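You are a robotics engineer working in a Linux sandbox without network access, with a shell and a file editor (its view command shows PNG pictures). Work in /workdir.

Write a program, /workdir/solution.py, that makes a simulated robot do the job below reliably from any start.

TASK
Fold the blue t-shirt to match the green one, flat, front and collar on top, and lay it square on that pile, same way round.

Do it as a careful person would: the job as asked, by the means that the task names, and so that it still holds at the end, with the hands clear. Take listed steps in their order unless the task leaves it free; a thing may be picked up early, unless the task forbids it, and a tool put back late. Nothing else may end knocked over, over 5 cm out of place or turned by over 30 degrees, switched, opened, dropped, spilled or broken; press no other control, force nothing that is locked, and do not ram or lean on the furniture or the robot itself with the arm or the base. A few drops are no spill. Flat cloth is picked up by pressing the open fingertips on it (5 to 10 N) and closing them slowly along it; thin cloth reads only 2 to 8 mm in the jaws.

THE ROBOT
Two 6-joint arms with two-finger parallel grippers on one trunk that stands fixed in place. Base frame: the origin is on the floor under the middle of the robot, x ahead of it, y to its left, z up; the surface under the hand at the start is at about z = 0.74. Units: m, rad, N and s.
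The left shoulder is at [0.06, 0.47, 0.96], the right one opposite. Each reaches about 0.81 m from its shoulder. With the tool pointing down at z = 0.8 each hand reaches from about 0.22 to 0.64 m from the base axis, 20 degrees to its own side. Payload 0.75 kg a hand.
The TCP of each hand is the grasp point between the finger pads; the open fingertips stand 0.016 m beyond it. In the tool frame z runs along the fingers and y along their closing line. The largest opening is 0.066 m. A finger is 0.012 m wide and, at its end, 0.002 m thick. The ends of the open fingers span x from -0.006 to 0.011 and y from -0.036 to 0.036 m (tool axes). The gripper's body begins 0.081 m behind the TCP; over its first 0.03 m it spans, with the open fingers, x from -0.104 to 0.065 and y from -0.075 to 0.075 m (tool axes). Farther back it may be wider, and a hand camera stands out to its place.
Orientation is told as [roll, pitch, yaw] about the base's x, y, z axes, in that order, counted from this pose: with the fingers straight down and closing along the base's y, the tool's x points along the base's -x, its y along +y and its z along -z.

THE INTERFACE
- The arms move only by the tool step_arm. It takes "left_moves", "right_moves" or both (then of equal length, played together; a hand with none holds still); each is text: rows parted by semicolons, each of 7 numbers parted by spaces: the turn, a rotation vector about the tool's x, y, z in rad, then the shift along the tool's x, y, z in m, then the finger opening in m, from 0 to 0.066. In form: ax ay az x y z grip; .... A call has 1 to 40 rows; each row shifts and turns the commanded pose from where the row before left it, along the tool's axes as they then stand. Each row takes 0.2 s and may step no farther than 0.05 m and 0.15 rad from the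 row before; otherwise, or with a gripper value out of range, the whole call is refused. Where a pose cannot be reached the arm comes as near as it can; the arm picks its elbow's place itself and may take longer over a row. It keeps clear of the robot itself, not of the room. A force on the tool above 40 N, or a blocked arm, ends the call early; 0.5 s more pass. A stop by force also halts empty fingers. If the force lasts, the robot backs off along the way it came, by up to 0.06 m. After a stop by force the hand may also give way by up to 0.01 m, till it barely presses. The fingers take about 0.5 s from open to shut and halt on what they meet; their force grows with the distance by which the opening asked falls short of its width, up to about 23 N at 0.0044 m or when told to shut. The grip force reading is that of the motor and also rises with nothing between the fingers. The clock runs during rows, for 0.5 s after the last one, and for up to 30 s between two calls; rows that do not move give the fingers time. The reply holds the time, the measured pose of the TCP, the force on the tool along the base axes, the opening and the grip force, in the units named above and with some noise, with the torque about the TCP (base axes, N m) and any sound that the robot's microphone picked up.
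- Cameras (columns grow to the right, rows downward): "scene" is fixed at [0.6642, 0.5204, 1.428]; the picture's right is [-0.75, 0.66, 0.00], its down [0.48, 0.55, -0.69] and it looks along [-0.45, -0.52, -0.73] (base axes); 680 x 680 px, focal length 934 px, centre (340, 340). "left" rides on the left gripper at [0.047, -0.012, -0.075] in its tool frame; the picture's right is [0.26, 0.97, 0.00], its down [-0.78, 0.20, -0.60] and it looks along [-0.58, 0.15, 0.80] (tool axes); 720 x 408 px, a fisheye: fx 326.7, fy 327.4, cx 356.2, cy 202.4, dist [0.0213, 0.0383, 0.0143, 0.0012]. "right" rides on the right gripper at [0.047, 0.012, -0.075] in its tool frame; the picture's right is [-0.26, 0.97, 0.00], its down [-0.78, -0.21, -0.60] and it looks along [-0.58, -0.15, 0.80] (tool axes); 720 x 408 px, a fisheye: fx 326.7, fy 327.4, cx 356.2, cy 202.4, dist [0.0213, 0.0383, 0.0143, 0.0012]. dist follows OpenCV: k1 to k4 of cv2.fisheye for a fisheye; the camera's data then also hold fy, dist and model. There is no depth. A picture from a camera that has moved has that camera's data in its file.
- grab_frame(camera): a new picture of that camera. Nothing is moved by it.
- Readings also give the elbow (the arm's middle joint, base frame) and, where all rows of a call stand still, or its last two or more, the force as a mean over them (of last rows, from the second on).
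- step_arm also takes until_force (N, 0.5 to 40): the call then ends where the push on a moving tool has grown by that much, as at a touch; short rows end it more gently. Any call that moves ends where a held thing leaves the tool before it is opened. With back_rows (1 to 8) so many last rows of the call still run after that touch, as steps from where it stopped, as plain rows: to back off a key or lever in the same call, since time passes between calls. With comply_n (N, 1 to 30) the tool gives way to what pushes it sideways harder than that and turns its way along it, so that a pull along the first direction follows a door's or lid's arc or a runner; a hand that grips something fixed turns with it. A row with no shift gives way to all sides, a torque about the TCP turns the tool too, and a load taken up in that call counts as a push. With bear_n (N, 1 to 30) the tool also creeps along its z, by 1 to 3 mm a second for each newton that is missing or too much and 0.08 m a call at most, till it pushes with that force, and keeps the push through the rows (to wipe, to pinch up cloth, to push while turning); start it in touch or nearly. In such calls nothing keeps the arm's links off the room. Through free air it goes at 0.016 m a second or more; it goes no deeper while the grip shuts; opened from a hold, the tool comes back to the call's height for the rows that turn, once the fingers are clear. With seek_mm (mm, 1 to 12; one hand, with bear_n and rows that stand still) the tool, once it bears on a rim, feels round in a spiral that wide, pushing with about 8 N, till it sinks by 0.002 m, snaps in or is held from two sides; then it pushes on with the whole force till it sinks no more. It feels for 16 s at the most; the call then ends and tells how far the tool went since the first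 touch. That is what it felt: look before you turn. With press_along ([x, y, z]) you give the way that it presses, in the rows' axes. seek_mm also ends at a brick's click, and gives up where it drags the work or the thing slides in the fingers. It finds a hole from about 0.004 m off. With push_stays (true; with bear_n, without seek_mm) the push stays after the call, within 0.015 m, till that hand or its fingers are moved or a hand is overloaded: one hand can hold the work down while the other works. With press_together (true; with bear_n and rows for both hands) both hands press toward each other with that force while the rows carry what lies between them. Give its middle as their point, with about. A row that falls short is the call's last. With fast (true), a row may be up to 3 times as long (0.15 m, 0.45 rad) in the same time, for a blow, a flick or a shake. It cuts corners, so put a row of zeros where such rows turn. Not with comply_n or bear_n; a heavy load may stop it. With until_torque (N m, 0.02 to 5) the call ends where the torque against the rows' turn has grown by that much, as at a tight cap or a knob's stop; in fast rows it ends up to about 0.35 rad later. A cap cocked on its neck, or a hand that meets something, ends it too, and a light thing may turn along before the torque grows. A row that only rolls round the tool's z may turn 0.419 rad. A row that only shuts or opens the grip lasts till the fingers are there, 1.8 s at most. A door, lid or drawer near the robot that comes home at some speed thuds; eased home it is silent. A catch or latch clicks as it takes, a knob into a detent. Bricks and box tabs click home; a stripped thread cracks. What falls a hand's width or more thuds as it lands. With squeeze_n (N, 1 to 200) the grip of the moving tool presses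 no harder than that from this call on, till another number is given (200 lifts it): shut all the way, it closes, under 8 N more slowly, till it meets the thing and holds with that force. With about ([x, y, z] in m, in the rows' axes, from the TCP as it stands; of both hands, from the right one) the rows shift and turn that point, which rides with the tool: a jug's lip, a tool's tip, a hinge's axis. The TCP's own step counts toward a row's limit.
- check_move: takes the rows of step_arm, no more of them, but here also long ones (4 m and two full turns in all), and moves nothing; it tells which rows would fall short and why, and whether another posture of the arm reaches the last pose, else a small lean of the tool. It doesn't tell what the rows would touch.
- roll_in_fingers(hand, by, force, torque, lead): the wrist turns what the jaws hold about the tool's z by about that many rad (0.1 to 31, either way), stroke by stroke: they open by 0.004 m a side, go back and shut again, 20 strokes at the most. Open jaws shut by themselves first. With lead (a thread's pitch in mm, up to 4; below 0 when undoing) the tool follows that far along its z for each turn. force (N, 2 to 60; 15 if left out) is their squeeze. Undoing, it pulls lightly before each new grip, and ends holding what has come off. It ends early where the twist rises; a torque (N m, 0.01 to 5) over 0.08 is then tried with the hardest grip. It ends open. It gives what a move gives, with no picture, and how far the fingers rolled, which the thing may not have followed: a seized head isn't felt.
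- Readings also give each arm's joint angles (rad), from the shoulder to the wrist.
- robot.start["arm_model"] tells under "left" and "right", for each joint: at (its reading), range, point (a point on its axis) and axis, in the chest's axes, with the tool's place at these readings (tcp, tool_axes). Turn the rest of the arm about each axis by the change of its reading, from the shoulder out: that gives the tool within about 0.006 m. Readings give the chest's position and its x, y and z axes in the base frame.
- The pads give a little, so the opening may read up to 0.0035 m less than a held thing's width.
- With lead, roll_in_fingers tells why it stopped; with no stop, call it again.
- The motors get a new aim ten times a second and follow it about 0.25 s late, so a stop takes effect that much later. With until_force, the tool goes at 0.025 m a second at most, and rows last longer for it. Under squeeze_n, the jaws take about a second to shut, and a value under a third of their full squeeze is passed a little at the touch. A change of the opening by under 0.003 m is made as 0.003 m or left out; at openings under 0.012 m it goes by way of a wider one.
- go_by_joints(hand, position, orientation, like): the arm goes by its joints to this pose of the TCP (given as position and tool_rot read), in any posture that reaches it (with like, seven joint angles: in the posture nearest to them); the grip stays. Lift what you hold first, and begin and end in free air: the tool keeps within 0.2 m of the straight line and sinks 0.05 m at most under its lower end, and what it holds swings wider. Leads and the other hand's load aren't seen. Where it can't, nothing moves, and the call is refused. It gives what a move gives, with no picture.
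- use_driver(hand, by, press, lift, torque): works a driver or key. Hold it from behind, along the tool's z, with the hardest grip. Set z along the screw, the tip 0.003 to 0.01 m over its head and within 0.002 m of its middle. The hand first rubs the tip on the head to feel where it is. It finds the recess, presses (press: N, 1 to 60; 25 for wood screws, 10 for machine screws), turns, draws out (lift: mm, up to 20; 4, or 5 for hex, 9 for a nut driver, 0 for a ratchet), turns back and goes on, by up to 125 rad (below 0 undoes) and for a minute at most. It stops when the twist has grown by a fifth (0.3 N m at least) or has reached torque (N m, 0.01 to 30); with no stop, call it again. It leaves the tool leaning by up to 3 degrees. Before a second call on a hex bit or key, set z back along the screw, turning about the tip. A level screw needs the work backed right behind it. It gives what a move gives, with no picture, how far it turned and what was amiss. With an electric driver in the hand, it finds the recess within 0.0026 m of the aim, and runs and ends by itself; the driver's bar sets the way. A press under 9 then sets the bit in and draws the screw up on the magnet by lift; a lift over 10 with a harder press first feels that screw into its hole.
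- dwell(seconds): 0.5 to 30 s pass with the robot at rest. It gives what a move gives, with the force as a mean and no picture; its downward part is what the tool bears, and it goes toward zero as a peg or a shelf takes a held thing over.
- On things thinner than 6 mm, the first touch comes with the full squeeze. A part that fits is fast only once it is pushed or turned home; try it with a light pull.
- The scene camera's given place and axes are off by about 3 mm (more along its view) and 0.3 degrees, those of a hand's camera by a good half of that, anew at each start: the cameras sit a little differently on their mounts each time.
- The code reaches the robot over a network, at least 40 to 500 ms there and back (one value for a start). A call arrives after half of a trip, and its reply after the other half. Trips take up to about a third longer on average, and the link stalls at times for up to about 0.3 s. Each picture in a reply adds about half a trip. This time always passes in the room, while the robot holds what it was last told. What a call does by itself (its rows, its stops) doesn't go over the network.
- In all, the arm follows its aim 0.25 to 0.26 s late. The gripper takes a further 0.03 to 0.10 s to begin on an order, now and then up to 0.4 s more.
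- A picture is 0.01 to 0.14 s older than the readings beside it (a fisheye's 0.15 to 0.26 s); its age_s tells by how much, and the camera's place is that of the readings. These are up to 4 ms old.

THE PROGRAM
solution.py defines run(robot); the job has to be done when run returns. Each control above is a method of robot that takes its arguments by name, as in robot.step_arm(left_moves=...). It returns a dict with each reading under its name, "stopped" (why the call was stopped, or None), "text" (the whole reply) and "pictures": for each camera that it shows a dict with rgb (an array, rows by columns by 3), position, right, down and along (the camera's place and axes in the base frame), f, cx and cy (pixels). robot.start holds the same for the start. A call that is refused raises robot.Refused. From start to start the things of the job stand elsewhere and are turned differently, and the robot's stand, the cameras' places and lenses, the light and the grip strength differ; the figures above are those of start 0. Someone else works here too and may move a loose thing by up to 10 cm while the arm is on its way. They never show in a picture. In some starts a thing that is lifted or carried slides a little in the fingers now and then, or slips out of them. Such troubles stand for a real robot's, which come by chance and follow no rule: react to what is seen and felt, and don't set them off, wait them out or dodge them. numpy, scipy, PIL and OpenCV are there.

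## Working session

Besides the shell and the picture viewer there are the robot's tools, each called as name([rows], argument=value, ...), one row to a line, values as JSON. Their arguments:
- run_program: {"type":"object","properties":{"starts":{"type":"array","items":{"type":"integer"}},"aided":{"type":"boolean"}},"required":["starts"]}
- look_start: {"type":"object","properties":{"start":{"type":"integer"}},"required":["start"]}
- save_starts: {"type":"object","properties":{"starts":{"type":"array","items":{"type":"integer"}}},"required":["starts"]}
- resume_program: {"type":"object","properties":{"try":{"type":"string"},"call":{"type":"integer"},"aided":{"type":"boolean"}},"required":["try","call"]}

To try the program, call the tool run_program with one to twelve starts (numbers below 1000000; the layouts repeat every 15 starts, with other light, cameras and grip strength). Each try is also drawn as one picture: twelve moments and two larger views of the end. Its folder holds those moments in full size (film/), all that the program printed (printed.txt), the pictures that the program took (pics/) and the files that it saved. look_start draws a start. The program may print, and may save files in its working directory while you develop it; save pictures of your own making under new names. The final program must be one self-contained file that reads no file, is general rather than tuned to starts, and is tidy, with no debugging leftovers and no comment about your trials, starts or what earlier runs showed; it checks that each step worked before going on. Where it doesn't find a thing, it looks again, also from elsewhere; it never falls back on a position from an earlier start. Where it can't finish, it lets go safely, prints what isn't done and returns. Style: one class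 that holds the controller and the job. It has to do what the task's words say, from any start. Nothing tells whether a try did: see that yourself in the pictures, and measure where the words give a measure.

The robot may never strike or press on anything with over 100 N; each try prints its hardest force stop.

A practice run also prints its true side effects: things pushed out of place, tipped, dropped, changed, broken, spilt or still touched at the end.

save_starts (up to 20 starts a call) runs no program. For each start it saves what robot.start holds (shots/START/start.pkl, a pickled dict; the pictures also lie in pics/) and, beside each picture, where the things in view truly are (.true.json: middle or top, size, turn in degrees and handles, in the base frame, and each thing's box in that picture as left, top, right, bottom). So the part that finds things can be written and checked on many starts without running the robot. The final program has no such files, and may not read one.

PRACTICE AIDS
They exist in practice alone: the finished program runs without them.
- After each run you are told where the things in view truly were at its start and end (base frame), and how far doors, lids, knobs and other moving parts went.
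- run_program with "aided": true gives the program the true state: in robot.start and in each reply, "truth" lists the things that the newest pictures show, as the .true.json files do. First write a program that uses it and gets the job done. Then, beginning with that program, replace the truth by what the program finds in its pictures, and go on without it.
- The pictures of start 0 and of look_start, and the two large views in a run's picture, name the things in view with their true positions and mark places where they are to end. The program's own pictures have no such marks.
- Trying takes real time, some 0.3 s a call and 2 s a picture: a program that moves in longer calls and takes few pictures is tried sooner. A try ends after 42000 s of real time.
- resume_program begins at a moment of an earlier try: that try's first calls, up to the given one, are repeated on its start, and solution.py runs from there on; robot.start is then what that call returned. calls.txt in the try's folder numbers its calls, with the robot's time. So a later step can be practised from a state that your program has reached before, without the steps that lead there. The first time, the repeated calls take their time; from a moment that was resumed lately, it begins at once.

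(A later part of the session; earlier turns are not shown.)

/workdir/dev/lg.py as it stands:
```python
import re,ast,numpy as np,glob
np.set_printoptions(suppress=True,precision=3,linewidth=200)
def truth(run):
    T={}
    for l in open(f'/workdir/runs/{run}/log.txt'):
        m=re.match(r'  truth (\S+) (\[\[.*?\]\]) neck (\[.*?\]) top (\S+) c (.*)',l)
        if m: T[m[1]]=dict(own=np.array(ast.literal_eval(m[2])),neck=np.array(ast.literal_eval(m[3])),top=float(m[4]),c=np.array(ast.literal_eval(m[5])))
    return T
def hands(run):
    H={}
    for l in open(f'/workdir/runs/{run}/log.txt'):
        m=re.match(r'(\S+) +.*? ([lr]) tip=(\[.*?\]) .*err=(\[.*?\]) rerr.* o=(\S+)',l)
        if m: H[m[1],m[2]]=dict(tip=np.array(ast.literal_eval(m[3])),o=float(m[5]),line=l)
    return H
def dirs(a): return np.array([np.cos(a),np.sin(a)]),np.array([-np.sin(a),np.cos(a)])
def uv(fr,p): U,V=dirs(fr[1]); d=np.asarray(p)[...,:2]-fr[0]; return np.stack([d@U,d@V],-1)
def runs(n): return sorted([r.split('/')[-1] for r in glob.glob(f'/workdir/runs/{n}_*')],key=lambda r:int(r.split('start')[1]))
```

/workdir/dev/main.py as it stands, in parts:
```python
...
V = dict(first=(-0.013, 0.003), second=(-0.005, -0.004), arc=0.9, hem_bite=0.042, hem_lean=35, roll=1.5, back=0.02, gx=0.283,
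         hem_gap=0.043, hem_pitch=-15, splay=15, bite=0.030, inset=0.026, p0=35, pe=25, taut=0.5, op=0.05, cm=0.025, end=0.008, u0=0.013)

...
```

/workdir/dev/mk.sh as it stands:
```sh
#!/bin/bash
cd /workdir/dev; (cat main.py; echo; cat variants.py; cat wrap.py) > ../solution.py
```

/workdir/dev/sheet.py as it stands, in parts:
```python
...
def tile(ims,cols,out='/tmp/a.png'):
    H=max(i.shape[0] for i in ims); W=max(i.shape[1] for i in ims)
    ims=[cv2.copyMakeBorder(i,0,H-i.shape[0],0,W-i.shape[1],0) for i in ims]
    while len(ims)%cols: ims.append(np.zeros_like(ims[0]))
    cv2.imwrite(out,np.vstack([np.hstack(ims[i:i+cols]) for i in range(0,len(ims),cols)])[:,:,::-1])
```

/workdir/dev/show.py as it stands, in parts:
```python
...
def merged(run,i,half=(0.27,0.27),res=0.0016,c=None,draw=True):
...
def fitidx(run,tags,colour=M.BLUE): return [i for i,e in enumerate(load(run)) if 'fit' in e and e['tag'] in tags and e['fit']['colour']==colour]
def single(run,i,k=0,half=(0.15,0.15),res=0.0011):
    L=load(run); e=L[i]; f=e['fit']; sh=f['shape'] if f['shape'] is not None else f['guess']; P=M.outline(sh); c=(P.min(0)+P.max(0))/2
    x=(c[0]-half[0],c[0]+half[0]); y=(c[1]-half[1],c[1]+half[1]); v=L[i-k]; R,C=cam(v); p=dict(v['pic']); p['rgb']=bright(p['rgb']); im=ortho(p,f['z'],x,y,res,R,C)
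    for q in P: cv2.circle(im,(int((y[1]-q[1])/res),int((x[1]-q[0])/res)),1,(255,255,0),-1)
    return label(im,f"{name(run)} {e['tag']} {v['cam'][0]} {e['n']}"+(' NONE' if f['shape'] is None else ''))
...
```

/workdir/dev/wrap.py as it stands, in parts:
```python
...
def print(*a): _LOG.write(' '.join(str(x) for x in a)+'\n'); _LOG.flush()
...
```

```bash
cd /workdir/dev; cat > hemtr.py <<'E'
import re,ast,sys,numpy as np
from lg import runs
for n in sys.argv[1:]:
  for r in runs(n):
    L=open(f'/workdir/runs/{r}/log.txt').read().split('\n'); prev=''; o=[]; tips={}
    for l in L:
        m=re.match(r'  (T\w+) .* ([lr]) tip=(\[.*?\]) .* o=(\S+)',l)
        if m: prev=m[1]; tips[m[2]]=(np.array(ast.literal_eval(m[3])),float(m[4]))
        m=re.match(r'  truth T (\[\[.*?\]\]) neck (\[.*?\]) top (\S+) c (.*)',l)
        if m and len(tips)==2:
            own,neck=np.array(ast.literal_eval(m[1])),np.array(ast.literal_eval(m[2])); a,b=tips['l'][0],tips['r'][0]; e=(a-b)/np.linalg.norm(a-b)
            d=lambda p:np.linalg.norm((p-b)-((p-b)@e)*e)*1000
            o.append(f'{prev[1:]} n{d(neck):.0f} h{d(own[0]):.0f},{d(own[1]):.0f}'+(f' o{tips["l"][1]*1000:.1f},{tips["r"][1]*1000:.1f}' if prev=='Tshut' else ''))
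    print(r[9:],' | '.join(o))
E
python hemtr.py 015
```

```text
0 down n224 h198,200 | down n224 h198,200 | down n223 h196,199 | down n223 h196,199 | down n223 h196,198 | down n223 h196,198 | down n295 h283,285
1 
2 
3 
4 press n202 h178,175 | shut n187 h162,161 o8.6,8.2 | held n212 h175,174 | held n208 h172,174 | held n206 h155,156 | down n206 h155,156 | down n206 h156,157
5 
6 press n216 h183,183 | shut n203 h170,171 o5.3,7.0 | held n225 h178,187 | held n224 h177,191 | held n210 h129,155 | down n210 h128,155 | down n208 h128,156
7 press n208 h177,182 | shut n196 h160,168 o5.9,4.8 | held n226 h178,189 | held n222 h186,187 | held n212 h120,141 | down n212 h120,141 | down n210 h121,142
10 down n220 h199,194 | down n220 h199,194 | press n206 h186,181 | shut n198 h174,172 o2.4,5.6 | held n216 h197,185 | held n212 h188,190 | held n210 h169,180 | down n210 h169,180 | down n211 h170,181
12 press n209 h201,194 | shut n197 h188,183 o5.3,5.5 | held n204 h191,187 | held n202 h188,192 | held n186 h161,148 | down n186 h161,148 | down n187 h162,150
13 press n205 h188,194 | shut n191 h174,178 o6.2,6.0 | held n208 h182,195 | held n206 h180,197 | held n187 h152,172 | down n187 h152,172 | down n188 h152,173
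14 press n206 h193,192 | shut n192 h179,178 o4.6,6.1 | held n217 h195,185 | held n215 h196,188 | held n202 h161,161 | down n201 h161,161 | down n202 h162,162
```

```bash
cd /workdir/dev; sed -i 's/p0=35, pe=25/p0=25, pe=15/' main.py; cat > variants.py <<'E'
_K=[.3821,.2256,.2633,.3554,.3826,.1375,.1806,.1555,.245,.2651,.3841,.2657,.2262,.4006,.2509]
_H=dict(hem_pitch=0)
VARIANTS={_K[4]:_H,_K[3]:_H,_K[9]:_H,_K[10]:_H,_K[5]:_H}
E
./mk.sh && python fake2.py 0 1 2 3 5 8 9 11 19 21 22 25 2>&1 | cut -c1-200; grep -E "Not done|Trace|Error" log.txt | cut -c1-150
```

```text
0 time 200 cpu 6
1 time 255 cpu 8
!! 2 t=182.3 hands 0.04 [ 0.348 -0.15   0.922] [ 0.384 -0.293  0.93 ]
2 time 215 cpu 6
3 time 211 cpu 7
5 time 208 cpu 7
!! 8 t=110.2 hands 0.039 [0.46  0.09  0.752] [ 0.406 -0.013  0.764]
!! 8 t=126.5 hands 0.039 [0.4   0.124 0.753] [0.333 0.031 0.765]
8 time 208 cpu 6
9 time 200 cpu 6
11 time 201 cpu 6
19 time 200 cpu 6
21 time 222 cpu 7
22 time 210 cpu 7
25 time 208 cpu 6
```

run_program(starts=[0,1,2,3,5,8,9,11,19,21,22,25], aided=true)

```text
start 0: the program ran to its end; ended at 222 s after 173 calls; force stops 1, the hardest at 40 N; side effects: none; picture: runs/016_start0/film.png
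truly, at the start (base frame, m): blue t-shirt middle [0.522, 0.172, 0.742], its own corners (two of the hem, then the upper outer ends) [[0.268, 0.043, 0.742], [0.319, 0.372, 0.742], [0.675, 0.403, 0.743], [0.596, -0.095, 0.743]], the middle of its top edge [0.722, 0.141, 0.742], 100% lying open; folded green t-shirt middle [0.499, -0.256, 0.771], turned -83.0 degrees; folded red t-shirt middle [0.501, -0.26, 0.75], turned -85.0 degrees
truly, at the end (base frame, m): blue t-shirt middle [0.512, -0.277, 0.789], its own corners (two of the hem, then the upper outer ends) [[0.546, -0.301, 0.783], [0.545, -0.189, 0.791], [0.605, -0.17, 0.743], [0.519, -0.22, 0.783]], the middle of its top edge [0.453, -0.16, 0.777], 35% lying open; folded green t-shirt middle [0.492, -0.251, 0.771], turned -83.0 degrees; folded red t-shirt middle [0.492, -0.245, 0.75], turned -83.0 degrees

start 1: the program ran to its end; ended at 266 s after 188 calls; force stops 0; side effects: none; picture: runs/016_start1/film.png
truly, at the start (base frame, m): blue t-shirt middle [0.526, 0.11, 0.742], its own corners (two of the hem, then the upper outer ends) [[0.332, -0.099, 0.742], [0.266, 0.227, 0.742], [0.588, 0.38, 0.743], [0.689, -0.114, 0.743]], the middle of its top edge [0.725, 0.151, 0.742], 100% lying open; folded green t-shirt middle [0.572, -0.359, 0.771], turned -112.0 degrees; folded red t-shirt middle [0.566, -0.362, 0.75], turned -114.0 degrees
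truly, at the end (base frame, m): blue t-shirt middle [0.568, -0.356, 0.793], its own corners (two of the hem, then the upper outer ends) [[0.634, -0.309, 0.793], [0.608, -0.451, 0.784], [0.65, -0.339, 0.783], [0.608, -0.413, 0.795]], the middle of its top edge [0.696, -0.381, 0.777], 33% lying open; folded green t-shirt middle [0.581, -0.351, 0.771], turned -99.0 degrees; folded red t-shirt middle [0.577, -0.357, 0.75], turned -98.0 degrees

start 2: the program ran to its end; ended at 233 s after 166 calls; force stops 0; side effects: none; picture: runs/016_start2/film.png
truly, at the start (base frame, m): blue t-shirt middle [0.522, 0.084, 0.742], its own corners (two of the hem, then the upper outer ends) [[0.25, -0.001, 0.742], [0.354, 0.315, 0.742], [0.71, 0.287, 0.743], [0.552, -0.192, 0.743]], the middle of its top edge [0.714, 0.02, 0.742], 100% lying open; folded green t-shirt middle [0.411, -0.404, 0.771], turned -82.0 degrees; folded red t-shirt middle [0.413, -0.408, 0.75], turned -85.0 degrees
truly, at the end (base frame, m): blue t-shirt middle [0.378, -0.406, 0.796], its own corners (two of the hem, then the upper outer ends) [[0.462, -0.358, 0.787], [0.455, -0.472, 0.792], [0.401, -0.353, 0.793], [0.427, -0.464, 0.807]], the middle of its top edge [0.497, -0.409, 0.783], 27% lying open; folded green t-shirt middle [0.403, -0.402, 0.771], turned -83.0 degrees; folded red t-shirt middle [0.405, -0.398, 0.75], turned -85.0 degrees

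start 3: the program ran to its end; ended at 261 s after 196 calls; force stops 0; side effects: none; picture: runs/016_start3/film.png
truly, at the start (base frame, m): blue t-shirt middle [0.435, 0.184, 0.742], its own corners (two of the hem, then the upper outer ends) [[0.193, 0.033, 0.742], [0.215, 0.365, 0.742], [0.566, 0.428, 0.743], [0.533, -0.076, 0.743]], the middle of its top edge [0.637, 0.17, 0.742], 100% lying open; folded green t-shirt middle [0.457, -0.265, 0.771], turned -112.0 degrees; folded red t-shirt middle [0.451, -0.268, 0.75], turned -115.0 degrees
truly, at the end (base frame, m): blue t-shirt middle [0.466, -0.286, 0.793], its own corners (two of the hem, then the upper outer ends) [[0.543, -0.195, 0.773], [0.506, -0.39, 0.779], [0.544, -0.275, 0.783], [0.528, -0.325, 0.786]], the middle of its top edge [0.589, -0.33, 0.783], 33% lying open; folded green t-shirt middle [0.482, -0.285, 0.771], turned -102.0 degrees; folded red t-shirt middle [0.482, -0.287, 0.75], turned -102.0 degrees

start 5: the program ran to its end; ended at 264 s after 180 calls; force stops 0; side effects: none; picture: runs/016_start5/film.png
truly, at the start (base frame, m): blue t-shirt middle [0.427, -0.062, 0.742], its own corners (two of the hem, then the upper outer ends) [[0.185, -0.212, 0.742], [0.207, 0.12, 0.742], [0.559, 0.182, 0.743], [0.524, -0.321, 0.743]], the middle of its top edge [0.629, -0.075, 0.742], 100% lying open; folded green t-shirt middle [0.44, -0.46, 0.771], turned -59.0 degrees
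truly, at the end (base frame, m): blue t-shirt middle [0.446, -0.465, 0.794], its own corners (two of the hem, then the upper outer ends) [[0.487, -0.368, 0.789], [0.533, -0.481, 0.792], [0.488, -0.407, 0.8], [0.489, -0.503, 0.793]], the middle of its top edge [0.56, -0.415, 0.783], 31% lying open; folded green t-shirt middle [0.457, -0.447, 0.771], turned -65.0 degrees; folded red t-shirt middle [0.456, -0.452, 0.75], turned -66.0 degrees

start 8: the program ran to its end; ended at 217 s after 172 calls; force stops 0; side effects: none; picture: runs/016_start8/film.png
truly, at the start (base frame, m): blue t-shirt middle [0.516, 0.193, 0.742], its own corners (two of the hem, then the upper outer ends) [[0.298, 0.01, 0.742], [0.273, 0.342, 0.742], [0.612, 0.453, 0.743], [0.65, -0.05, 0.743]], the middle of its top edge [0.718, 0.209, 0.742], 100% lying open; folded green t-shirt middle [0.4, -0.335, 0.771], turned -88.0 degrees; folded red t-shirt middle [0.4, -0.342, 0.75], turned -90.0 degrees
truly, at the end (base frame, m): blue t-shirt middle [0.384, -0.335, 0.794], its own corners (two of the hem, then the upper outer ends) [[0.452, -0.256, 0.789], [0.454, -0.41, 0.795], [0.451, -0.316, 0.783], [0.434, -0.391, 0.797]], the middle of its top edge [0.506, -0.337, 0.783], 31% lying open; folded green t-shirt middle [0.404, -0.329, 0.771], turned -89.0 degrees; folded red t-shirt middle [0.406, -0.329, 0.75], turned -90.0 degrees

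start 9: the program ran to its end; ended at 202 s after 166 calls; force stops 0; side effects: none; picture: runs/016_start9/film.png
truly, at the start (base frame, m): blue t-shirt middle [0.513, 0.174, 0.742], its own corners (two of the hem, then the upper outer ends) [[0.281, 0.008, 0.742], [0.282, 0.341, 0.742], [0.628, 0.426, 0.743], [0.627, -0.079, 0.743]], the middle of its top edge [0.716, 0.174, 0.742], 100% lying open; folded green t-shirt middle [0.441, -0.314, 0.771], turned -87.0 degrees
truly, at the end (base frame, m): blue t-shirt middle [0.417, -0.302, 0.793], its own corners (two of the hem, then the upper outer ends) [[0.502, -0.234, 0.786], [0.49, -0.371, 0.789], [0.46, -0.261, 0.789], [0.46, -0.365, 0.803]], the middle of its top edge [0.536, -0.269, 0.783], 29% lying open; folded green t-shirt middle [0.438, -0.308, 0.771], turned -89.0 degrees; folded red t-shirt middle [0.442, -0.303, 0.75], turned -89.0 degrees

start 11: the program ran to its end; ended at 426 s after 346 calls; force stops 1, the hardest at 41 N; side effects: none; picture: runs/016_start11/film.png
truly, at the start (base frame, m): blue t-shirt middle [0.481, 0.118, 0.742], its own corners (two of the hem, then the upper outer ends) [[0.224, -0.006, 0.742], [0.282, 0.322, 0.742], [0.638, 0.347, 0.743], [0.551, -0.15, 0.743]], the middle of its top edge [0.681, 0.083, 0.742], 100% lying open; folded green t-shirt middle [0.454, -0.301, 0.771], turned -109.0 degrees; folded red t-shirt middle [0.449, -0.306, 0.75], turned -112.0 degrees
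truly, at the end (base frame, m): blue t-shirt middle [0.368, 0.109, 0.753], its own corners (two of the hem, then the upper outer ends) [[0.271, 0.114, 0.751], [0.327, 0.057, 0.763], [0.346, 0.187, 0.757], [0.342, 0.051, 0.755]], the middle of its top edge [0.25, 0.083, 0.742], 25% lying open; folded green t-shirt middle [0.443, -0.284, 0.771], turned -110.0 degrees; folded red t-shirt middle [0.445, -0.286, 0.75], turned -105.0 degrees

start 19: the program ran to its end; ended at 190 s after 166 calls; force stops 0; side effects: none; picture: runs/016_start19/film.png
truly, at the start (base frame, m): blue t-shirt middle [0.481, 0.144, 0.742], its own corners (two of the hem, then the upper outer ends) [[0.291, -0.069, 0.742], [0.219, 0.256, 0.742], [0.538, 0.416, 0.743], [0.648, -0.077, 0.743]], the middle of its top edge [0.679, 0.188, 0.742], 100% lying open; folded green t-shirt middle [0.378, -0.325, 0.771], turned -99.0 degrees; folded red t-shirt middle [0.375, -0.339, 0.75], turned -101.0 degrees
truly, at the end (base frame, m): blue t-shirt middle [0.378, -0.329, 0.793], its own corners (two of the hem, then the upper outer ends) [[0.467, -0.242, 0.785], [0.45, -0.422, 0.789], [0.431, -0.285, 0.788], [0.414, -0.388, 0.799]], the middle of its top edge [0.5, -0.346, 0.782], 31% lying open; folded green t-shirt middle [0.385, -0.328, 0.771], turned -98.0 degrees; folded red t-shirt middle [0.387, -0.328, 0.75], turned -98.0 degrees

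start 21: the program ran to its end; ended at 210 s after 172 calls; force stops 0; side effects: none; picture: runs/016_start21/film.png
truly, at the start (base frame, m): blue t-shirt middle [0.441, 0.127, 0.742], its own corners (two of the hem, then the upper outer ends) [[0.216, -0.048, 0.742], [0.203, 0.284, 0.742], [0.546, 0.384, 0.743], [0.566, -0.12, 0.743]], the middle of its top edge [0.644, 0.135, 0.742], 100% lying open; folded green t-shirt middle [0.468, -0.355, 0.771], turned -76.0 degrees; folded red t-shirt middle [0.47, -0.357, 0.75], turned -79.0 degrees
truly, at the end (base frame, m): blue t-shirt middle [0.446, -0.355, 0.795], its own corners (two of the hem, then the upper outer ends) [[0.499, -0.286, 0.787], [0.545, -0.401, 0.794], [0.479, -0.305, 0.793], [0.508, -0.402, 0.802]], the middle of its top edge [0.569, -0.334, 0.783], 29% lying open; folded green t-shirt middle [0.46, -0.344, 0.771], turned -77.0 degrees; folded red t-shirt middle [0.461, -0.339, 0.75], turned -78.0 degrees

start 22: the program ran to its end; ended at 300 s after 172 calls; force stops 0; side effects: none; picture: runs/016_start22/film.png
truly, at the start (base frame, m): blue t-shirt middle [0.43, 0.061, 0.742], its own corners (two of the hem, then the upper outer ends) [[0.186, -0.086, 0.742], [0.213, 0.246, 0.742], [0.565, 0.303, 0.743], [0.524, -0.2, 0.743]], the middle of its top edge [0.632, 0.045, 0.742], 100% lying open
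truly, at the end (base frame, m): blue t-shirt middle [0.44, -0.41, 0.794], its own corners (two of the hem, then the upper outer ends) [[0.519, -0.368, 0.791], [0.515, -0.497, 0.789], [0.497, -0.379, 0.793], [0.469, -0.477, 0.803]], the middle of its top edge [0.558, -0.445, 0.783], 30% lying open; folded green t-shirt middle [0.469, -0.408, 0.771], turned -101.0 degrees; folded red t-shirt middle [0.469, -0.415, 0.75], turned -101.0 degrees

start 25: the program ran to its end; ended at 226 s after 181 calls; force stops 0; side effects: none; picture: runs/016_start25/film.png
truly, at the start (base frame, m): blue t-shirt middle [0.453, 0.169, 0.742], its own corners (two of the hem, then the upper outer ends) [[0.184, 0.075, 0.742], [0.278, 0.395, 0.742], [0.635, 0.379, 0.743], [0.491, -0.105, 0.743]], the middle of its top edge [0.647, 0.112, 0.742], 100% lying open; folded green t-shirt middle [0.421, -0.257, 0.771], turned -89.0 degrees; folded red t-shirt middle [0.42, -0.266, 0.75], turned -92.0 degrees
truly, at the end (base frame, m): blue t-shirt middle [0.399, 0.072, 0.753], its own corners (two of the hem, then the upper outer ends) [[0.489, 0.05, 0.747], [0.44, 0.17, 0.743], [0.425, 0.006, 0.758], [0.413, 0.12, 0.748]], the middle of its top edge [0.513, 0.082, 0.742], 27% lying open; folded green t-shirt middle [0.418, -0.254, 0.771], turned -93.0 degrees; folded red t-shirt middle [0.419, -0.257, 0.75], turned -92.0 degrees
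```

```bash
cd /workdir/dev; python score.py 016 | cut -c1-260; python push.py 016; python hemtr.py 016; grep -h "SHORT\|Not done" ../runs/016_*/log.txt | cut -c1-220
```

```text
  0 len  279 wid sh  157 fold  197 | edges far  +53 near   -3 L  -21 R  +29 | neck v +120 ang +1.2 skew -34 hem u  +75  +88 v  -56  +55 top  43 open 0.35 | pile   9  +0 t=222.2 ['SHORT H']
  1 len  245 wid sh  188 fold  170 | edges far  +18 near   -1 L  -14 R  +14 | neck v  +2 ang -2.2 skew  +6 hem u  -72  -76 v  +50  -95 top  39 open 0.33 | pile  12 +13 t=265.9 
  2 len  227 wid sh  170 fold  160 | edges far   -8 near   +6 L   -5 R   +3 | neck v -14 ang -6.2 skew +11 hem u  -29  -49 v  +36  -76 top  46 open 0.27 | pile   8  -1 t=233.1 
  3 len  247 wid sh  210 fold  159 | edges far  +14 near   +5 L   +4 R  +17 | neck v -15 ang -0.6 skew  -0 hem u  -73  -69 v +101  -98 top  38 open 0.33 | pile  32 +10 t=260.8 
  5 len  242 wid sh  181 fold  160 | edges far   +6 near   +7 L  -26 R  +19 | neck v  +8 ang -3.1 skew  -5 hem u  -46  -52 v  +59  -63 top  36 open 0.31 | pile  21  -6 t=263.4 
  8 len  231 wid sh  201 fold  161 | edges far   +1 near   +1 L  -11 R  +24 | neck v  +7 ang -6.1 skew  +4 hem u  -53  -53 v  +72  -82 top  40 open 0.31 | pile   7  -1 t=216.1 
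  9 len  237 wid sh  176 fold  163 | edges far   -2 near  +10 L  +13 R  -12 | neck v +25 ang +5.4 skew -12 hem u  -33  -48 v  +73  -64 top  38 open 0.29 | pile   7  -2 t=201.7 
 11 len  261 wid sh  131 fold  128 | edges far -197 near +229 L +355 R -318 | neck v -57 ang +25.9 skew -51 hem u   +9  +81 v +315 +281 top  -3 open 0.25 | pile  20  -1 t=425.1 ['SHORT R', 'SHORT R', 'SHORT R', 'SHORT R', 'SHORT R', 'SHORT R', 'SHORT R', 'SHOR
 19 len  244 wid sh  181 fold  159 | edges far  +16 near   -1 L   -6 R   -3 | neck v  -0 ang +1.4 skew  -9 hem u  -47  -39 v  +97  -84 top  33 open 0.31 | pile   8  +1 t=189.9 
 21 len  228 wid sh  182 fold  166 | edges far   +8 near   -9 L  -16 R  +11 | neck v  -1 ang -2.8 skew  +0 hem u  -57  -38 v  +48  -75 top  44 open 0.29 | pile  14  -1 t=209.4 
 22 len  237 wid sh  182 fold  159 | edges far   -6 near  +14 L  -17 R  +15 | neck v  -3 ang -4.2 skew  +3 hem u  -53  -32 v  +49  -79 top  37 open 0.3 | pile  12  +1 t=298.8 
 25 len  230 wid sh  181 fold  161 | edges far  -23 near  +25 L +339 R -332 | neck v  +5 ang +7.2 skew  -9 hem u  -22  -78 v +307 +425 top  -3 open 0.27 | pile   4  -4 t=225.7 ['SHORT T', 'Not done: the folded shirt slipped out of the fingers']
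0 face  1 asked L 0.110 turn   2.2 slant   7.1 k   0.3 off  0.000| got L 0.116 turn   7.0 slant  10.4 | seen-true [3. 1.] 3.2 end-goal [-9.  3.] 1.6
0 face -1 asked L 0.114 turn  -6.5 slant   6.2 k  -1.0 off  0.000| got L 0.104 turn  -6.0 slant   7.7 | seen-true [ 3. -2.] 3.0 end-goal [-8. 11.] -2.5
1 face -1 asked L 0.109 turn  28.8 slant  -3.8 k   4.6 off  0.000| got L 0.093 turn  29.5 slant   1.5 | seen-true [ 1. -3.] 2.3 end-goal [ 7. 17.] -1.6
1 face  1 asked L 0.300 turn   4.7 slant   7.3 k   0.3 off  0.000| got L 0.301 turn   8.5 slant   8.7 | seen-true [-4. -5.] 2.9 end-goal [2. 5.] 0.9
1 face -1 asked L 0.190 turn -11.6 slant   3.0 k  -1.1 off  0.000| got L 0.183 turn -13.0 slant   4.3 | seen-true [-1. -6.] 1.5 end-goal [-4. 13.] -2.9
1 face  0 asked L 0.077 turn -17.0 slant  -4.7 k  -3.9 off  0.000| got L 0.081 turn -10.5 slant  -1.3 | seen-true [-3. -6.] 2.2 end-goal [ 8. 11.] 4.3
2 face  1 asked L 0.193 turn   0.4 slant   0.0 k   0.0 off  0.000| got L 0.200 turn   5.5 slant   3.9 | seen-true [8. 1.] 1.9 end-goal [-25.   3.] 3.2
2 face -1 asked L 0.200 turn  -6.4 slant   1.9 k  -0.6 off  0.000| got L 0.192 turn  -6.0 slant   2.3 | seen-true [ 8. -2.] 1.7 end-goal [-13.   8.] -1.3
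3 face  1 asked L 0.112 turn  31.0 slant   7.1 k   4.8 off  0.000| got L 0.121 turn  36.0 slant  -0.7 | seen-true [ 6. -6.] 1.4 end-goal [ 8. 14.] 3.6
3 face -1 asked L 0.115 turn -11.2 slant   5.4 k  -1.7 off  0.000| got L 0.105 turn -10.5 slant   4.0 | seen-true [ 5. -7.] 1.3 end-goal [-12.  16.] -0.6
3 face -1 asked L 0.023 turn  -8.2 slant  -3.4 k  -6.2 off  0.000| got L 0.031 turn  -8.5 slant  -8.0 | seen-true [  2. -12.] 0.5 end-goal [-5.  4.] -0.8
3 face  1 asked L 0.018 turn  -6.5 slant   3.3 k  -6.3 off  0.000| got L 0.007 turn  -2.5 slant -11.9 | seen-true [ 2. -9.] 0.1 end-goal [-2. -2.] 3.9
3 face -1 asked L 0.016 turn  -4.4 slant  -3.9 k  -4.9 off  0.000| got L 0.013 turn  -3.0 slant  -0.4 | seen-true [ 3. -1.] 0.2 end-goal [-1.  3.] 1.2
5 face  1 asked L 0.097 turn -27.0 slant   3.1 k  -4.9 off  0.000| got L 0.106 turn -23.0 slant   3.3 | seen-true [-2.  4.] 2.7 end-goal [-1.  5.] 1.3
5 face  1 asked L 0.150 turn   0.6 slant  -4.7 k   0.1 off  0.000| got L 0.155 turn   5.5 slant   0.1 | seen-true [-2. -6.] 2.5 end-goal [-12.   9.] 2.4
5 face -1 asked L 0.250 turn  13.4 slant  -4.5 k   0.9 off  0.000| got L 0.248 turn  12.5 slant   0.3 | seen-true [ 2. -9.] 2.3 end-goal [ 7. 14.] -3.2
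8 face  1 asked L 0.115 turn   8.8 slant  -4.8 k   1.3 off  0.000| got L 0.126 turn  14.0 slant  -2.1 | seen-true [-2.  4.] 2.4 end-goal [-5.  7.] 2.8
8 face -1 asked L 0.123 turn -15.0 slant  -1.8 k  -2.1 off  0.000| got L 0.117 turn -14.5 slant   1.1 | seen-true [-4.  1.] 2.2 end-goal [5. 5.] -1.7
9 face  1 asked L 0.119 turn   8.1 slant   5.4 k   1.2 off  0.000| got L 0.130 turn  13.5 slant   2.2 | seen-true [10.  5.] 2.2 end-goal [-6.  7.] 3.2
9 face -1 asked L 0.124 turn -13.3 slant   0.5 k  -1.9 off  0.000| got L 0.118 turn -14.0 slant   2.8 | seen-true [9. 3.] 1.8 end-goal [-10.   4.] -2.5
11 face  1 asked L 0.124 turn  32.8 slant   7.0 k   4.6 off  0.000| got L 0.130 turn  36.5 slant   3.6 | seen-true [11. -5.] 1.7 end-goal [-4. 11.] 2.0
11 face -1 asked L 0.127 turn -37.2 slant   0.8 k  -5.1 off  0.000| got L 0.112 turn -33.5 slant  -1.6 | seen-true [12. -7.] 1.8 end-goal [-16.  22.] 1.9
19 face  1 asked L 0.137 turn  10.4 slant  -4.8 k   1.3 off  0.000| got L 0.151 turn  15.0 slant  -3.4 | seen-true [-4.  2.] 2.1 end-goal [ 1. 13.] 2.5
19 face -1 asked L 0.145 turn -11.8 slant  -4.7 k  -1.4 off  0.000| got L 0.147 turn -13.0 slant  -0.8 | seen-true [-4. -3.] 1.7 end-goal [8. 1.] -2.9
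21 face  1 asked L 0.155 turn  -2.0 slant   4.1 k  -0.2 off  0.000| got L 0.160 turn   2.5 slant   8.2 | seen-true [1. 2.] 2.8 end-goal [-12.  -1.] 1.7
21 face -1 asked L 0.151 turn  -3.4 slant   5.2 k  -0.4 off  0.000| got L 0.142 turn  -2.5 slant   7.2 | seen-true [ 1. -1.] 2.8 end-goal [-5.  8.] -1.9
22 face  1 asked L 0.236 turn  21.2 slant   7.7 k   1.6 off  0.000| got L 0.251 turn  25.5 slant   2.6 | seen-true [-7.  8.] 2.3 end-goal [28.  9.] 2.0
22 face -1 asked L 0.242 turn -23.7 slant   0.8 k  -1.7 off  0.000| got L 0.237 turn -23.0 slant   2.4 | seen-true [-9.  0.] 2.6 end-goal [6. 6.] -1.9
25 face  1 asked L 0.060 turn   8.5 slant   5.7 k   2.5 off  0.000| got L 0.066 turn  13.5 slant  -1.5 | seen-true [ 1. -3.] 2.0 end-goal [6. 9.] 3.0
25 face -1 asked L 0.062 turn -14.3 slant  -2.8 k  -4.0 off  0.000| got L 0.060 turn -15.5 slant  -1.9 | seen-true [-1. -6.] 1.6 end-goal [-1.  8.] -2.8
0 press n81 h58,131 | shut n61 h43,115 o4.7,3.7 | held n67 h156,246 | held n64 h156,207 | held n55 h128,139 | down n55 h127,139 | down n59 h128,140
1 press n206 h178,175 | shut n201 h166,167 o5.3,5.3 | held n222 h179,177 | held n220 h175,179 | held n219 h140,148 | down n219 h140,148 | down n219 h141,149
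2 press n195 h186,171 | shut n187 h175,166 o8.1,5.6 | held n201 h183,167 | held n202 h184,168 | held n176 h146,125 | down n176 h146,125 | down n176 h146,128
3 press n219 h177,193 | shut n209 h164,176 o7.0,5.8 | held n224 h174,182 | held n222 h172,184 | held n207 h140,138 | down n207 h140,138 | down n207 h141,140
5 press n205 h181,182 | shut n193 h166,169 o8.4,6.1 | held n215 h183,178 | held n212 h183,175 | held n200 h152,147 | down n200 h152,147 | down n201 h152,148
8 press n205 h180,183 | shut n191 h164,170 o5.4,5.6 | held n215 h182,185 | held n213 h183,187 | held n199 h147,145 | down n199 h147,145 | down n200 h147,147
9 press n209 h193,182 | shut n197 h180,164 o5.9,6.4 | held n210 h185,172 | held n213 h191,174 | held n181 h145,138 | down n181 h145,138 | down n179 h145,140
11 down n236 h216,161 | down n236 h216,161 | press n216 h195,148 | shut n209 h185,145 o5.7,0.0 | press n208 h184,142 | shut n209 h184,144 o5.7,0.0 | press n207 h184,139 | shut n208 h184,141 o5.7,0.0 | down n207 h184,136 | down n215 h194,141 | down n215 h194,141 | press n213 h189,146 | shut n205 h177,142 o5.7,0.0 | press n204 h176,140 | shut n205 h176,142 o5.7,0.0 | press n204 h176,138 | shut n205 h176,140 o5.7,0.0 | down n204 h177,135 | down n214 h188,141 | down n214 h188,141
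19 press n203 h181,181 | shut n189 h165,167 o5.0,5.0 | held n217 h185,188 | held n216 h188,187 | held n211 h159,174 | down n210 h159,174 | down n211 h160,175
21 press n199 h178,184 | shut n185 h162,170 o6.8,6.1 | held n211 h177,188 | held n211 h177,192 | held n200 h144,159 | down n200 h144,159 | down n201 h144,161
22 press n194 h165,177 | shut n180 h150,164 o6.5,5.8 | held n206 h171,180 | held n207 h175,183 | held n201 h142,170 | down n201 h142,169 | down n201 h143,170
25 press n10 h24,64 | shut n27 h5,43 o1.5,0.0 | press n21 h14,39 | shut n28 h4,39 o1.5,1.9 | down n99 h88,70
SHORT H 81 ['stopped in row 1 (left hand): the force on the tool passed its limit at 40 N (the readings are from after the stop); the commanded pose is now the measured one']
SHORT R 26 ["left hand out of reach, approached as far as the arm can: row 7 (row 7: the arm would meet the robot's body; short by 0.01 m and 0.0 rad)"]
SHORT R 35 ["left hand out of reach, approached as far as the arm can: row 5 (row 5: the arm would meet the robot's body; short by 0.011 m and 0.0 rad)"]
SHORT R 36 ["left hand out of reach, approached as far as the arm can: row 1 (row 1: the arm would meet the robot's body; short by 0.019 m and 0.017 rad)"]
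SHORT R 43 ["left hand out of reach, approached as far as the arm can: row 5 (row 5: the arm would meet the robot's body; short by 0.005 m and 0.0 rad)"]
SHORT R 44 ["left hand out of reach, approached as far as the arm can: row 1 (row 1: the arm would meet the robot's body; short by 0.017 m and 0.017 rad)"]
SHORT R 45 ["left hand out of reach, approached as far as the arm can: row 1 (row 1: the arm would meet the robot's body; short by 0.013 m and 0.0 rad)"]
SHORT R 46 ["left hand out of reach, approached as far as the arm can: row 1 (row 1: the arm would meet the robot's body; short by 0.012 m and 0.0 rad)"]
SHORT R 47 ["left hand out of reach, approached as far as the arm can: row 1 (row 1: the arm would meet the robot's body; short by 0.012 m and 0.0 rad)"]
SHORT R 48 ["left hand out of reach, approached as far as the arm can: row 1 (row 1: the arm would meet the robot's body; short by 0.012 m and 0.0 rad)"]
SHORT R 49 ["left hand out of reach, approached as far as the arm can: row 1 (row 1: the arm would meet the robot's body; short by 0.011 m and 0.0 rad)"]
SHORT R 66 ["left hand out of reach, approached as far as the arm can: row 6 (row 6: the arm would meet the robot's body; short by 0.005 m and 0.0 rad)"]
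SHORT R 67 ["left hand out of reach, approached as far as the arm can: row 1 (row 1: the arm would meet the robot's body; short by 0.017 m and 0.0 rad)"]
SHORT R 76 ["left hand out of reach, approached as far as the arm can: row 5 (row 5: the arm would meet the robot's body; short by 0.008 m and 0.0 rad)"]
SHORT R 77 ["left hand out of reach, approached as far as the arm can: row 1 (row 1: the arm would meet the robot's body; short by 0.017 m and 0.0 rad)"]
SHORT R 84 ["left hand out of reach, approached as far as the arm can: row 5 (row 5: the arm would meet the robot's body; short by 0.004 m and 0.0 rad)"]
SHORT R 85 ["left hand out of reach, approached as far as the arm can: row 1 (row 1: the arm would meet the robot's body; short by 0.018 m and 0.017 rad)"]
SHORT R 86 ["left hand out of reach, approached as far as the arm can: row 1 (row 1: the arm would meet the robot's body; short by 0.012 m and 0.0 rad)"]
SHORT R 87 ["left hand out of reach, approached as far as the arm can: row 1 (row 1: the arm would meet the robot's body; short by 0.012 m and 0.0 rad)"]
SHORT R 88 ["left hand out of reach, approached as far as the arm can: row 1 (row 1: the arm would meet the robot's body; short by 0.011 m and 0.0 rad)"]
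SHORT R 89 ["left hand out of reach, approached as far as the arm can: row 1 (row 1: the arm would meet the robot's body; short by 0.011 m and 0.0 rad)"]
SHORT R 90 ["left hand out of reach, approached as far as the arm can: row 1 (row 1: the arm would meet the robot's body; short by 0.013 m and 0.0 rad)"]
SHORT R 107 ["left hand out of reach, approached as far as the arm can: row 6 (row 6: the arm would meet the robot's body; short by 0.004 m and 0.0 rad)"]
SHORT R 108 ["left hand out of reach, approached as far as the arm can: row 1 (row 1: the arm would meet the robot's body; short by 0.015 m and 0.017 rad)"]
SHORT R 117 ["left hand out of reach, approached as far as the arm can: row 5 (row 5: the arm would meet the robot's body; short by 0.007 m and 0.0 rad)"]
SHORT R 118 ["left hand out of reach, approached as far as the arm can: row 1 (row 1: the arm would meet the robot's body; short by 0.016 m and 0.0 rad)"]
SHORT R 125 ["left hand out of reach, approached as far as the arm can: row 7 (row 7: the arm would meet the robot's body; short by 0.009 m and 0.0 rad)"]
SHORT R 142 ["left hand out of reach, approached as far as the arm can: row 7 (row 7: the arm would meet the robot's body; short by 0.01 m and 0.0 rad)", 'stopped in row 7 (right hand): the force on the tool passed its l
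Not done: the end of the folded shirt could not be pinched
SHORT T 160 ['stopped in row 5 (right hand): the held thing left the tool; the commanded pose is now the measured one']
Not done: the folded shirt slipped out of the fingers
```

```bash
cd /workdir/dev; cat > fin.py <<'E'
import sys
from show import *
from lg import runs
ims=[]
for r in runs(sys.argv[1]):
    ii=fitidx(r,['T']) or fitidx(r,['W','H'])
    if ii: ims.append(single(r,ii[-1],1,(0.16,0.16),0.0009))
tile(ims,4)
E
python fin.py 016
```

```text
(no output)
```

View /tmp/a.png

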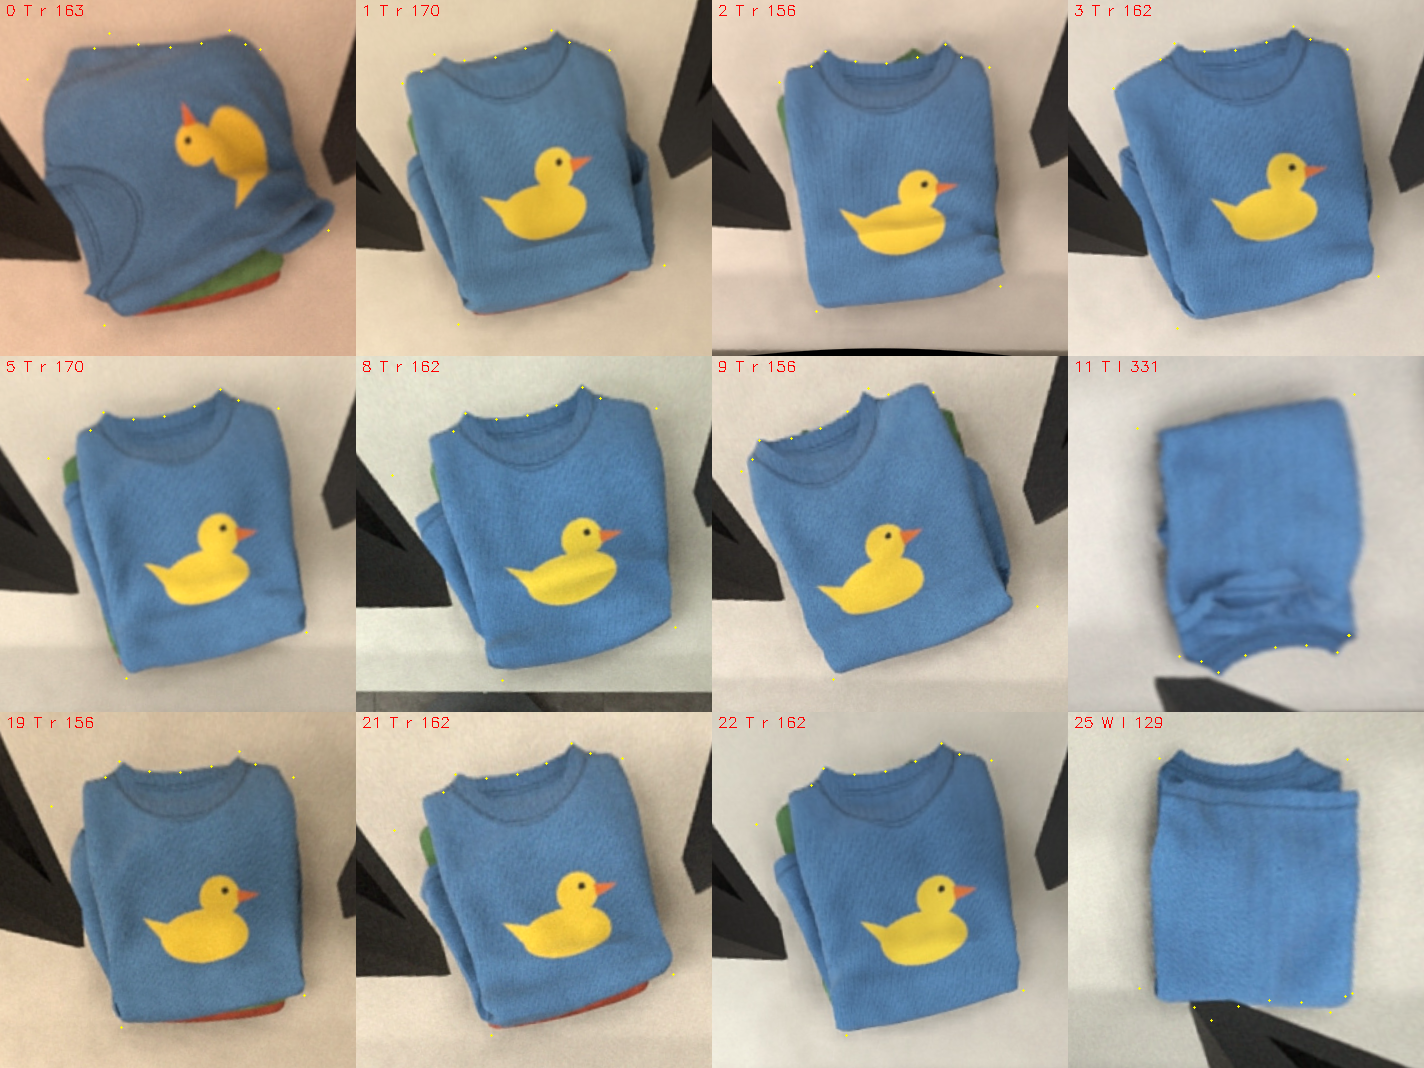

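```bash
cd /workdir/dev; cat > /tmp/v.py <<'E'
import sys; sys.path.insert(0,'/workdir/dev')
from show import *
from lg import runs
ims=[]
for r in runs('016'):
    ii=fitidx(r,['H'])
    if ii: ims.append(merged(r,ii[-1],(0.15,0.15),0.00085))
tile(ims,4)
E
python /tmp/v.py; for k in 0 25; do grep -E "^FIT [HW]|other|TURN|SHORT|Hpress|Hshut" ../runs/016_start$k/log.txt | cut -c1-200; done; grep -h "^FIT L\|^FIT R" ../runs/016_*/log.txt | cut -c1-140 | grep box
```

```text
  other 0.69
  other 0.64
  Hpress     c=78 t=80.3 w=1172 l tip=[0.28, 0.09, 0.748] rot=[-104, -6, -36] err=[3, 1, 11] F=[-7.6, 15.8, 23.2] o=0.0493
  Hpress     c=78 t=80.3 w=1172 r tip=[0.284, -0.046, 0.749] rot=[107, -9, 36] err=[0, 6, 12] F=[-3.1, -4.2, 9.8] o=0.0483
SHORT H 81 ['stopped in row 1 (left hand): the force on the tool passed its limit at 40 N (the readings are from after the stop); the commanded pose is now the measured one']
  Hshut      c=82 t=82.8 w=1240 l tip=[0.28, 0.088, 0.749] rot=[-104, -6, -36] err=[0, 0, 1] F=[2.8, -1.0, 3.6] o=0.003
  Hshut      c=82 t=82.8 w=1240 r tip=[0.286, -0.045, 0.75] rot=[107, -9, 36] err=[0, 0, 0] F=[-0.2, -0.1, 4.1] o=0.0055
FIT H blue 2 0.93 fr=[0.136, 0.001] 3.2 cuts=[216.0, 86.0, 100.0, 221.0, 98.0, 94.0] box=[0.47, 0.019] 5.8 [0.232, 0.19] t=94.8 w=1507 c=100
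  other 0.85
TURN goal [0.37  0.116 3.142]
FIT W blue 2 0.99 fr=[0.428, 0.406] -92.2 cuts=[211.0, 87.0, 106.0, 223.0, 97.0, 91.0] box=[0.417, 0.072] -88.7 [0.233, 0.19] t=111.0 w=1770 c=106
  other 0.96
FIT W blue 2 0.99 fr=[0.692, 0.127] -178.3 cuts=[217.0, 108.0, 98.0, 211.0, 92.0, 97.0] box=[0.361, 0.113] 179.7 [0.236, 0.197] t=126.8 w=1973 c=112
FIT W blue 2 0.99 fr=[0.41, 0.449] -97.9 cuts=[225.0, 101.0, 128.0, 257.0, 117.0, 102.0] box=[0.366, 0.107] -91.5 [0.209, 0.223] t=126.8 w=1973 c=112
FIT W blue 2 0.99 fr=[0.715, 0.087] -187.5 cuts=[237.0, 119.0, 142.0, 265.0, 98.0, 88.0] box=[0.366, 0.113] 178.1 [0.197, 0.224] t=142.7 w=2202 c=118
  other 0.97
FIT W green 2 1.0 fr=[0.166, -0.303] 8.2 cuts=[229.0, 81.0, 91.0, 229.0, 90.0, 94.0] box=[0.503, -0.257] 9.2 [0.221, 0.178] t=149.8 w=2220 c=123
  other 0.69
  other 0.61
  Hpress     c=84 t=86.0 w=1102 l tip=[0.283, 0.087, 0.745] rot=[-106, -8, -35] err=[2, -2, 8] F=[-6.3, 9.7, 15.4] o=0.0488
  Hpress     c=84 t=86.0 w=1102 r tip=[0.285, -0.05, 0.749] rot=[105, -7, 37] err=[0, 4, 12] F=[-3.7, -3.9, 7.9] o=0.0481
  Hshut      c=87 t=87.8 w=1151 l tip=[0.287, 0.085, 0.746] rot=[-105, -7, -36] err=[5, -4, 9] F=[-2.6, 1.3, 11.2] o=0.0022
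  Hshut      c=87 t=87.8 w=1151 r tip=[0.288, -0.049, 0.75] rot=[104, -7, 37] err=[3, 5, 13] F=[-0.2, -0.7, 11.3] o=0.0044
FIT H blue 2 0.92 fr=[0.134, -0.048] 8.5 cuts=[223.0, 91.0, 107.0, 217.0, 89.0, 96.0] box=[0.464, 0.005] 9.9 [0.23, 0.191] t=99.4 w=1389 c=105
  other 0.82
TURN goal [0.37  0.08  3.142]
FIT W blue 2 0.97 fr=[0.438, 0.381] -93.6 cuts=[223.0, 91.0, 98.0, 223.0, 84.0, 86.0] box=[0.421, 0.045] -92.8 [0.227, 0.18] t=115.5 w=1639 c=111
  other 0.96
FIT W blue 2 0.98 fr=[0.707, 0.1] -176.4 cuts=[225.0, 98.0, 103.0, 214.0, 90.0, 85.0] box=[0.373, 0.072] -175.1 [0.23, 0.188] t=130.6 w=1847 c=117
FIT W blue 2 1.0 fr=[0.363, 0.417] -85.5 cuts=[250.0, 103.0, 94.0, 252.0, 116.0, 129.0] box=[0.378, 0.067] -89.2 [0.199, 0.22] t=130.6 w=1847 c=117
FIT W blue 2 0.98 fr=[0.723, 0.111] -170.8 cuts=[275.0, 101.0, 76.0, 240.0, 118.0, 145.0] box=[0.373, 0.077] -179.6 [0.189, 0.22] t=146.3 w=2060 c=123
FIT W blue 2 0.98 fr=[0.367, 0.404] -86.5 cuts=[217.0, 86.0, 74.0, 214.0, 96.0, 100.0] box=[0.378, 0.071] -88.7 [0.234, 0.179] t=146.3 w=2060 c=123
FIT W blue 2 0.93 fr=[0.703, 0.087] -176.0 cuts=[224.0, 85.0, 75.0, 212.0, 84.0, 116.0] box=[0.37, 0.075] 178.0 [0.231, 0.18] t=162.2 w=2291 c=129
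  other 0.92
FIT W green 2 1.0 fr=[0.082, -0.265] 0.6 cuts=[228.0, 82.0, 92.0, 227.0, 90.0, 95.0] box=[0.421, -0.264] 1.5 [0.223, 0.179] t=169.5 w=2308 c=134
SHORT T 160 ['stopped in row 5 (right hand): the held thing left the tool; the commanded pose is now the measured one']
FIT L blue 2 0.99 fr=[0.263, 0.025] 1.3 cuts=[2.0, 79.0, 90.0, 12.0, 92.0, 97.0] box=[0.491, 0.026] 1.7 [0.443, 0.179] t=73.4 w=1138 c=73
FIT L blue 2 1.0 fr=[0.266, 0.006] 4.2 cuts=[5.0, 87.0, 79.0, 19.0, 89.0, 83.0] box=[0.496, 0.021] 4.0 [0.438, 0.17] t=93.2 w=1238 c=79
FIT L blue 2 0.96 fr=[0.267, -0.002] 4.8 cuts=[13.0, 90.0, 73.0, 13.0, 64.0, 84.0] box=[0.497, 0.02] 2.3 [0.437, 0.156] t=219.4 w=3422 c=196
FIT L blue 2 0.98 fr=[0.26, 0.013] 1.7 cuts=[5.0, 79.0, 81.0, 15.0, 88.0, 85.0] box=[0.49, 0.016] 1.9 [0.44, 0.167] t=68.6 w=997 c=73
FIT L blue 2 1.0 fr=[0.263, -0.009] 5.2 cuts=[12.0, 82.0, 84.0, 9.0, 79.0, 86.0] box=[0.493, 0.012] 5.0 [0.439, 0.166] t=86.2 w=1283 c=73
FIT L blue 2 0.9 fr=[0.255, 0.022] -1.1 cuts=[6.0, 76.0, 88.0, 10.0, 73.0, 88.0] box=[0.484, 0.018] -1.3 [0.442, 0.162] t=79.8 w=1064 c=79
FIT L blue 2 1.0 fr=[0.258, 0.011] 1.1 cuts=[7.0, 82.0, 80.0, 9.0, 79.0, 91.0] box=[0.487, 0.013] 0.1 [0.442, 0.166] t=121.0 w=1660 c=79
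FIT L blue 2 1.0 fr=[0.262, 0.014] 1.8 cuts=[10.0, 88.0, 69.0, 10.0, 82.0, 94.0] box=[0.492, 0.016] -0.3 [0.44, 0.166] t=79.3 w=1070 c=79
FIT L blue 2 0.98 fr=[0.252, 0.018] 1.0 cuts=[11.0, 60.0, 82.0, 20.0, 92.0, 95.0] box=[0.485, 0.011] 2.3 [0.435, 0.165] t=84.2 w=1201 c=79
FIT R blue 2 0.94 fr=[0.257, -0.027] 0.4 cuts=[4.0, 68.0, 84.0, 10.0, 91.0, 76.0] box=[0.485, -0.029] 2.5 [0.443, 0.159] t=94.7 w=1317 c=79
FIT L blue 2 0.97 fr=[0.258, 0.029] -2.5 cuts=[4.0, 74.0, 91.0, 9.0, 84.0, 81.0] box=[0.486, 0.019] -1.2 [0.443, 0.165] t=85.0 w=1181 c=79
FIT L blue 2 1.0 fr=[0.264, 0.027] -1.1 cuts=[3.0, 81.0, 96.0, 7.0, 92.0, 70.0] box=[0.492, 0.027] 1.4 [0.444, 0.169] t=72.4 w=1104 c=73
```

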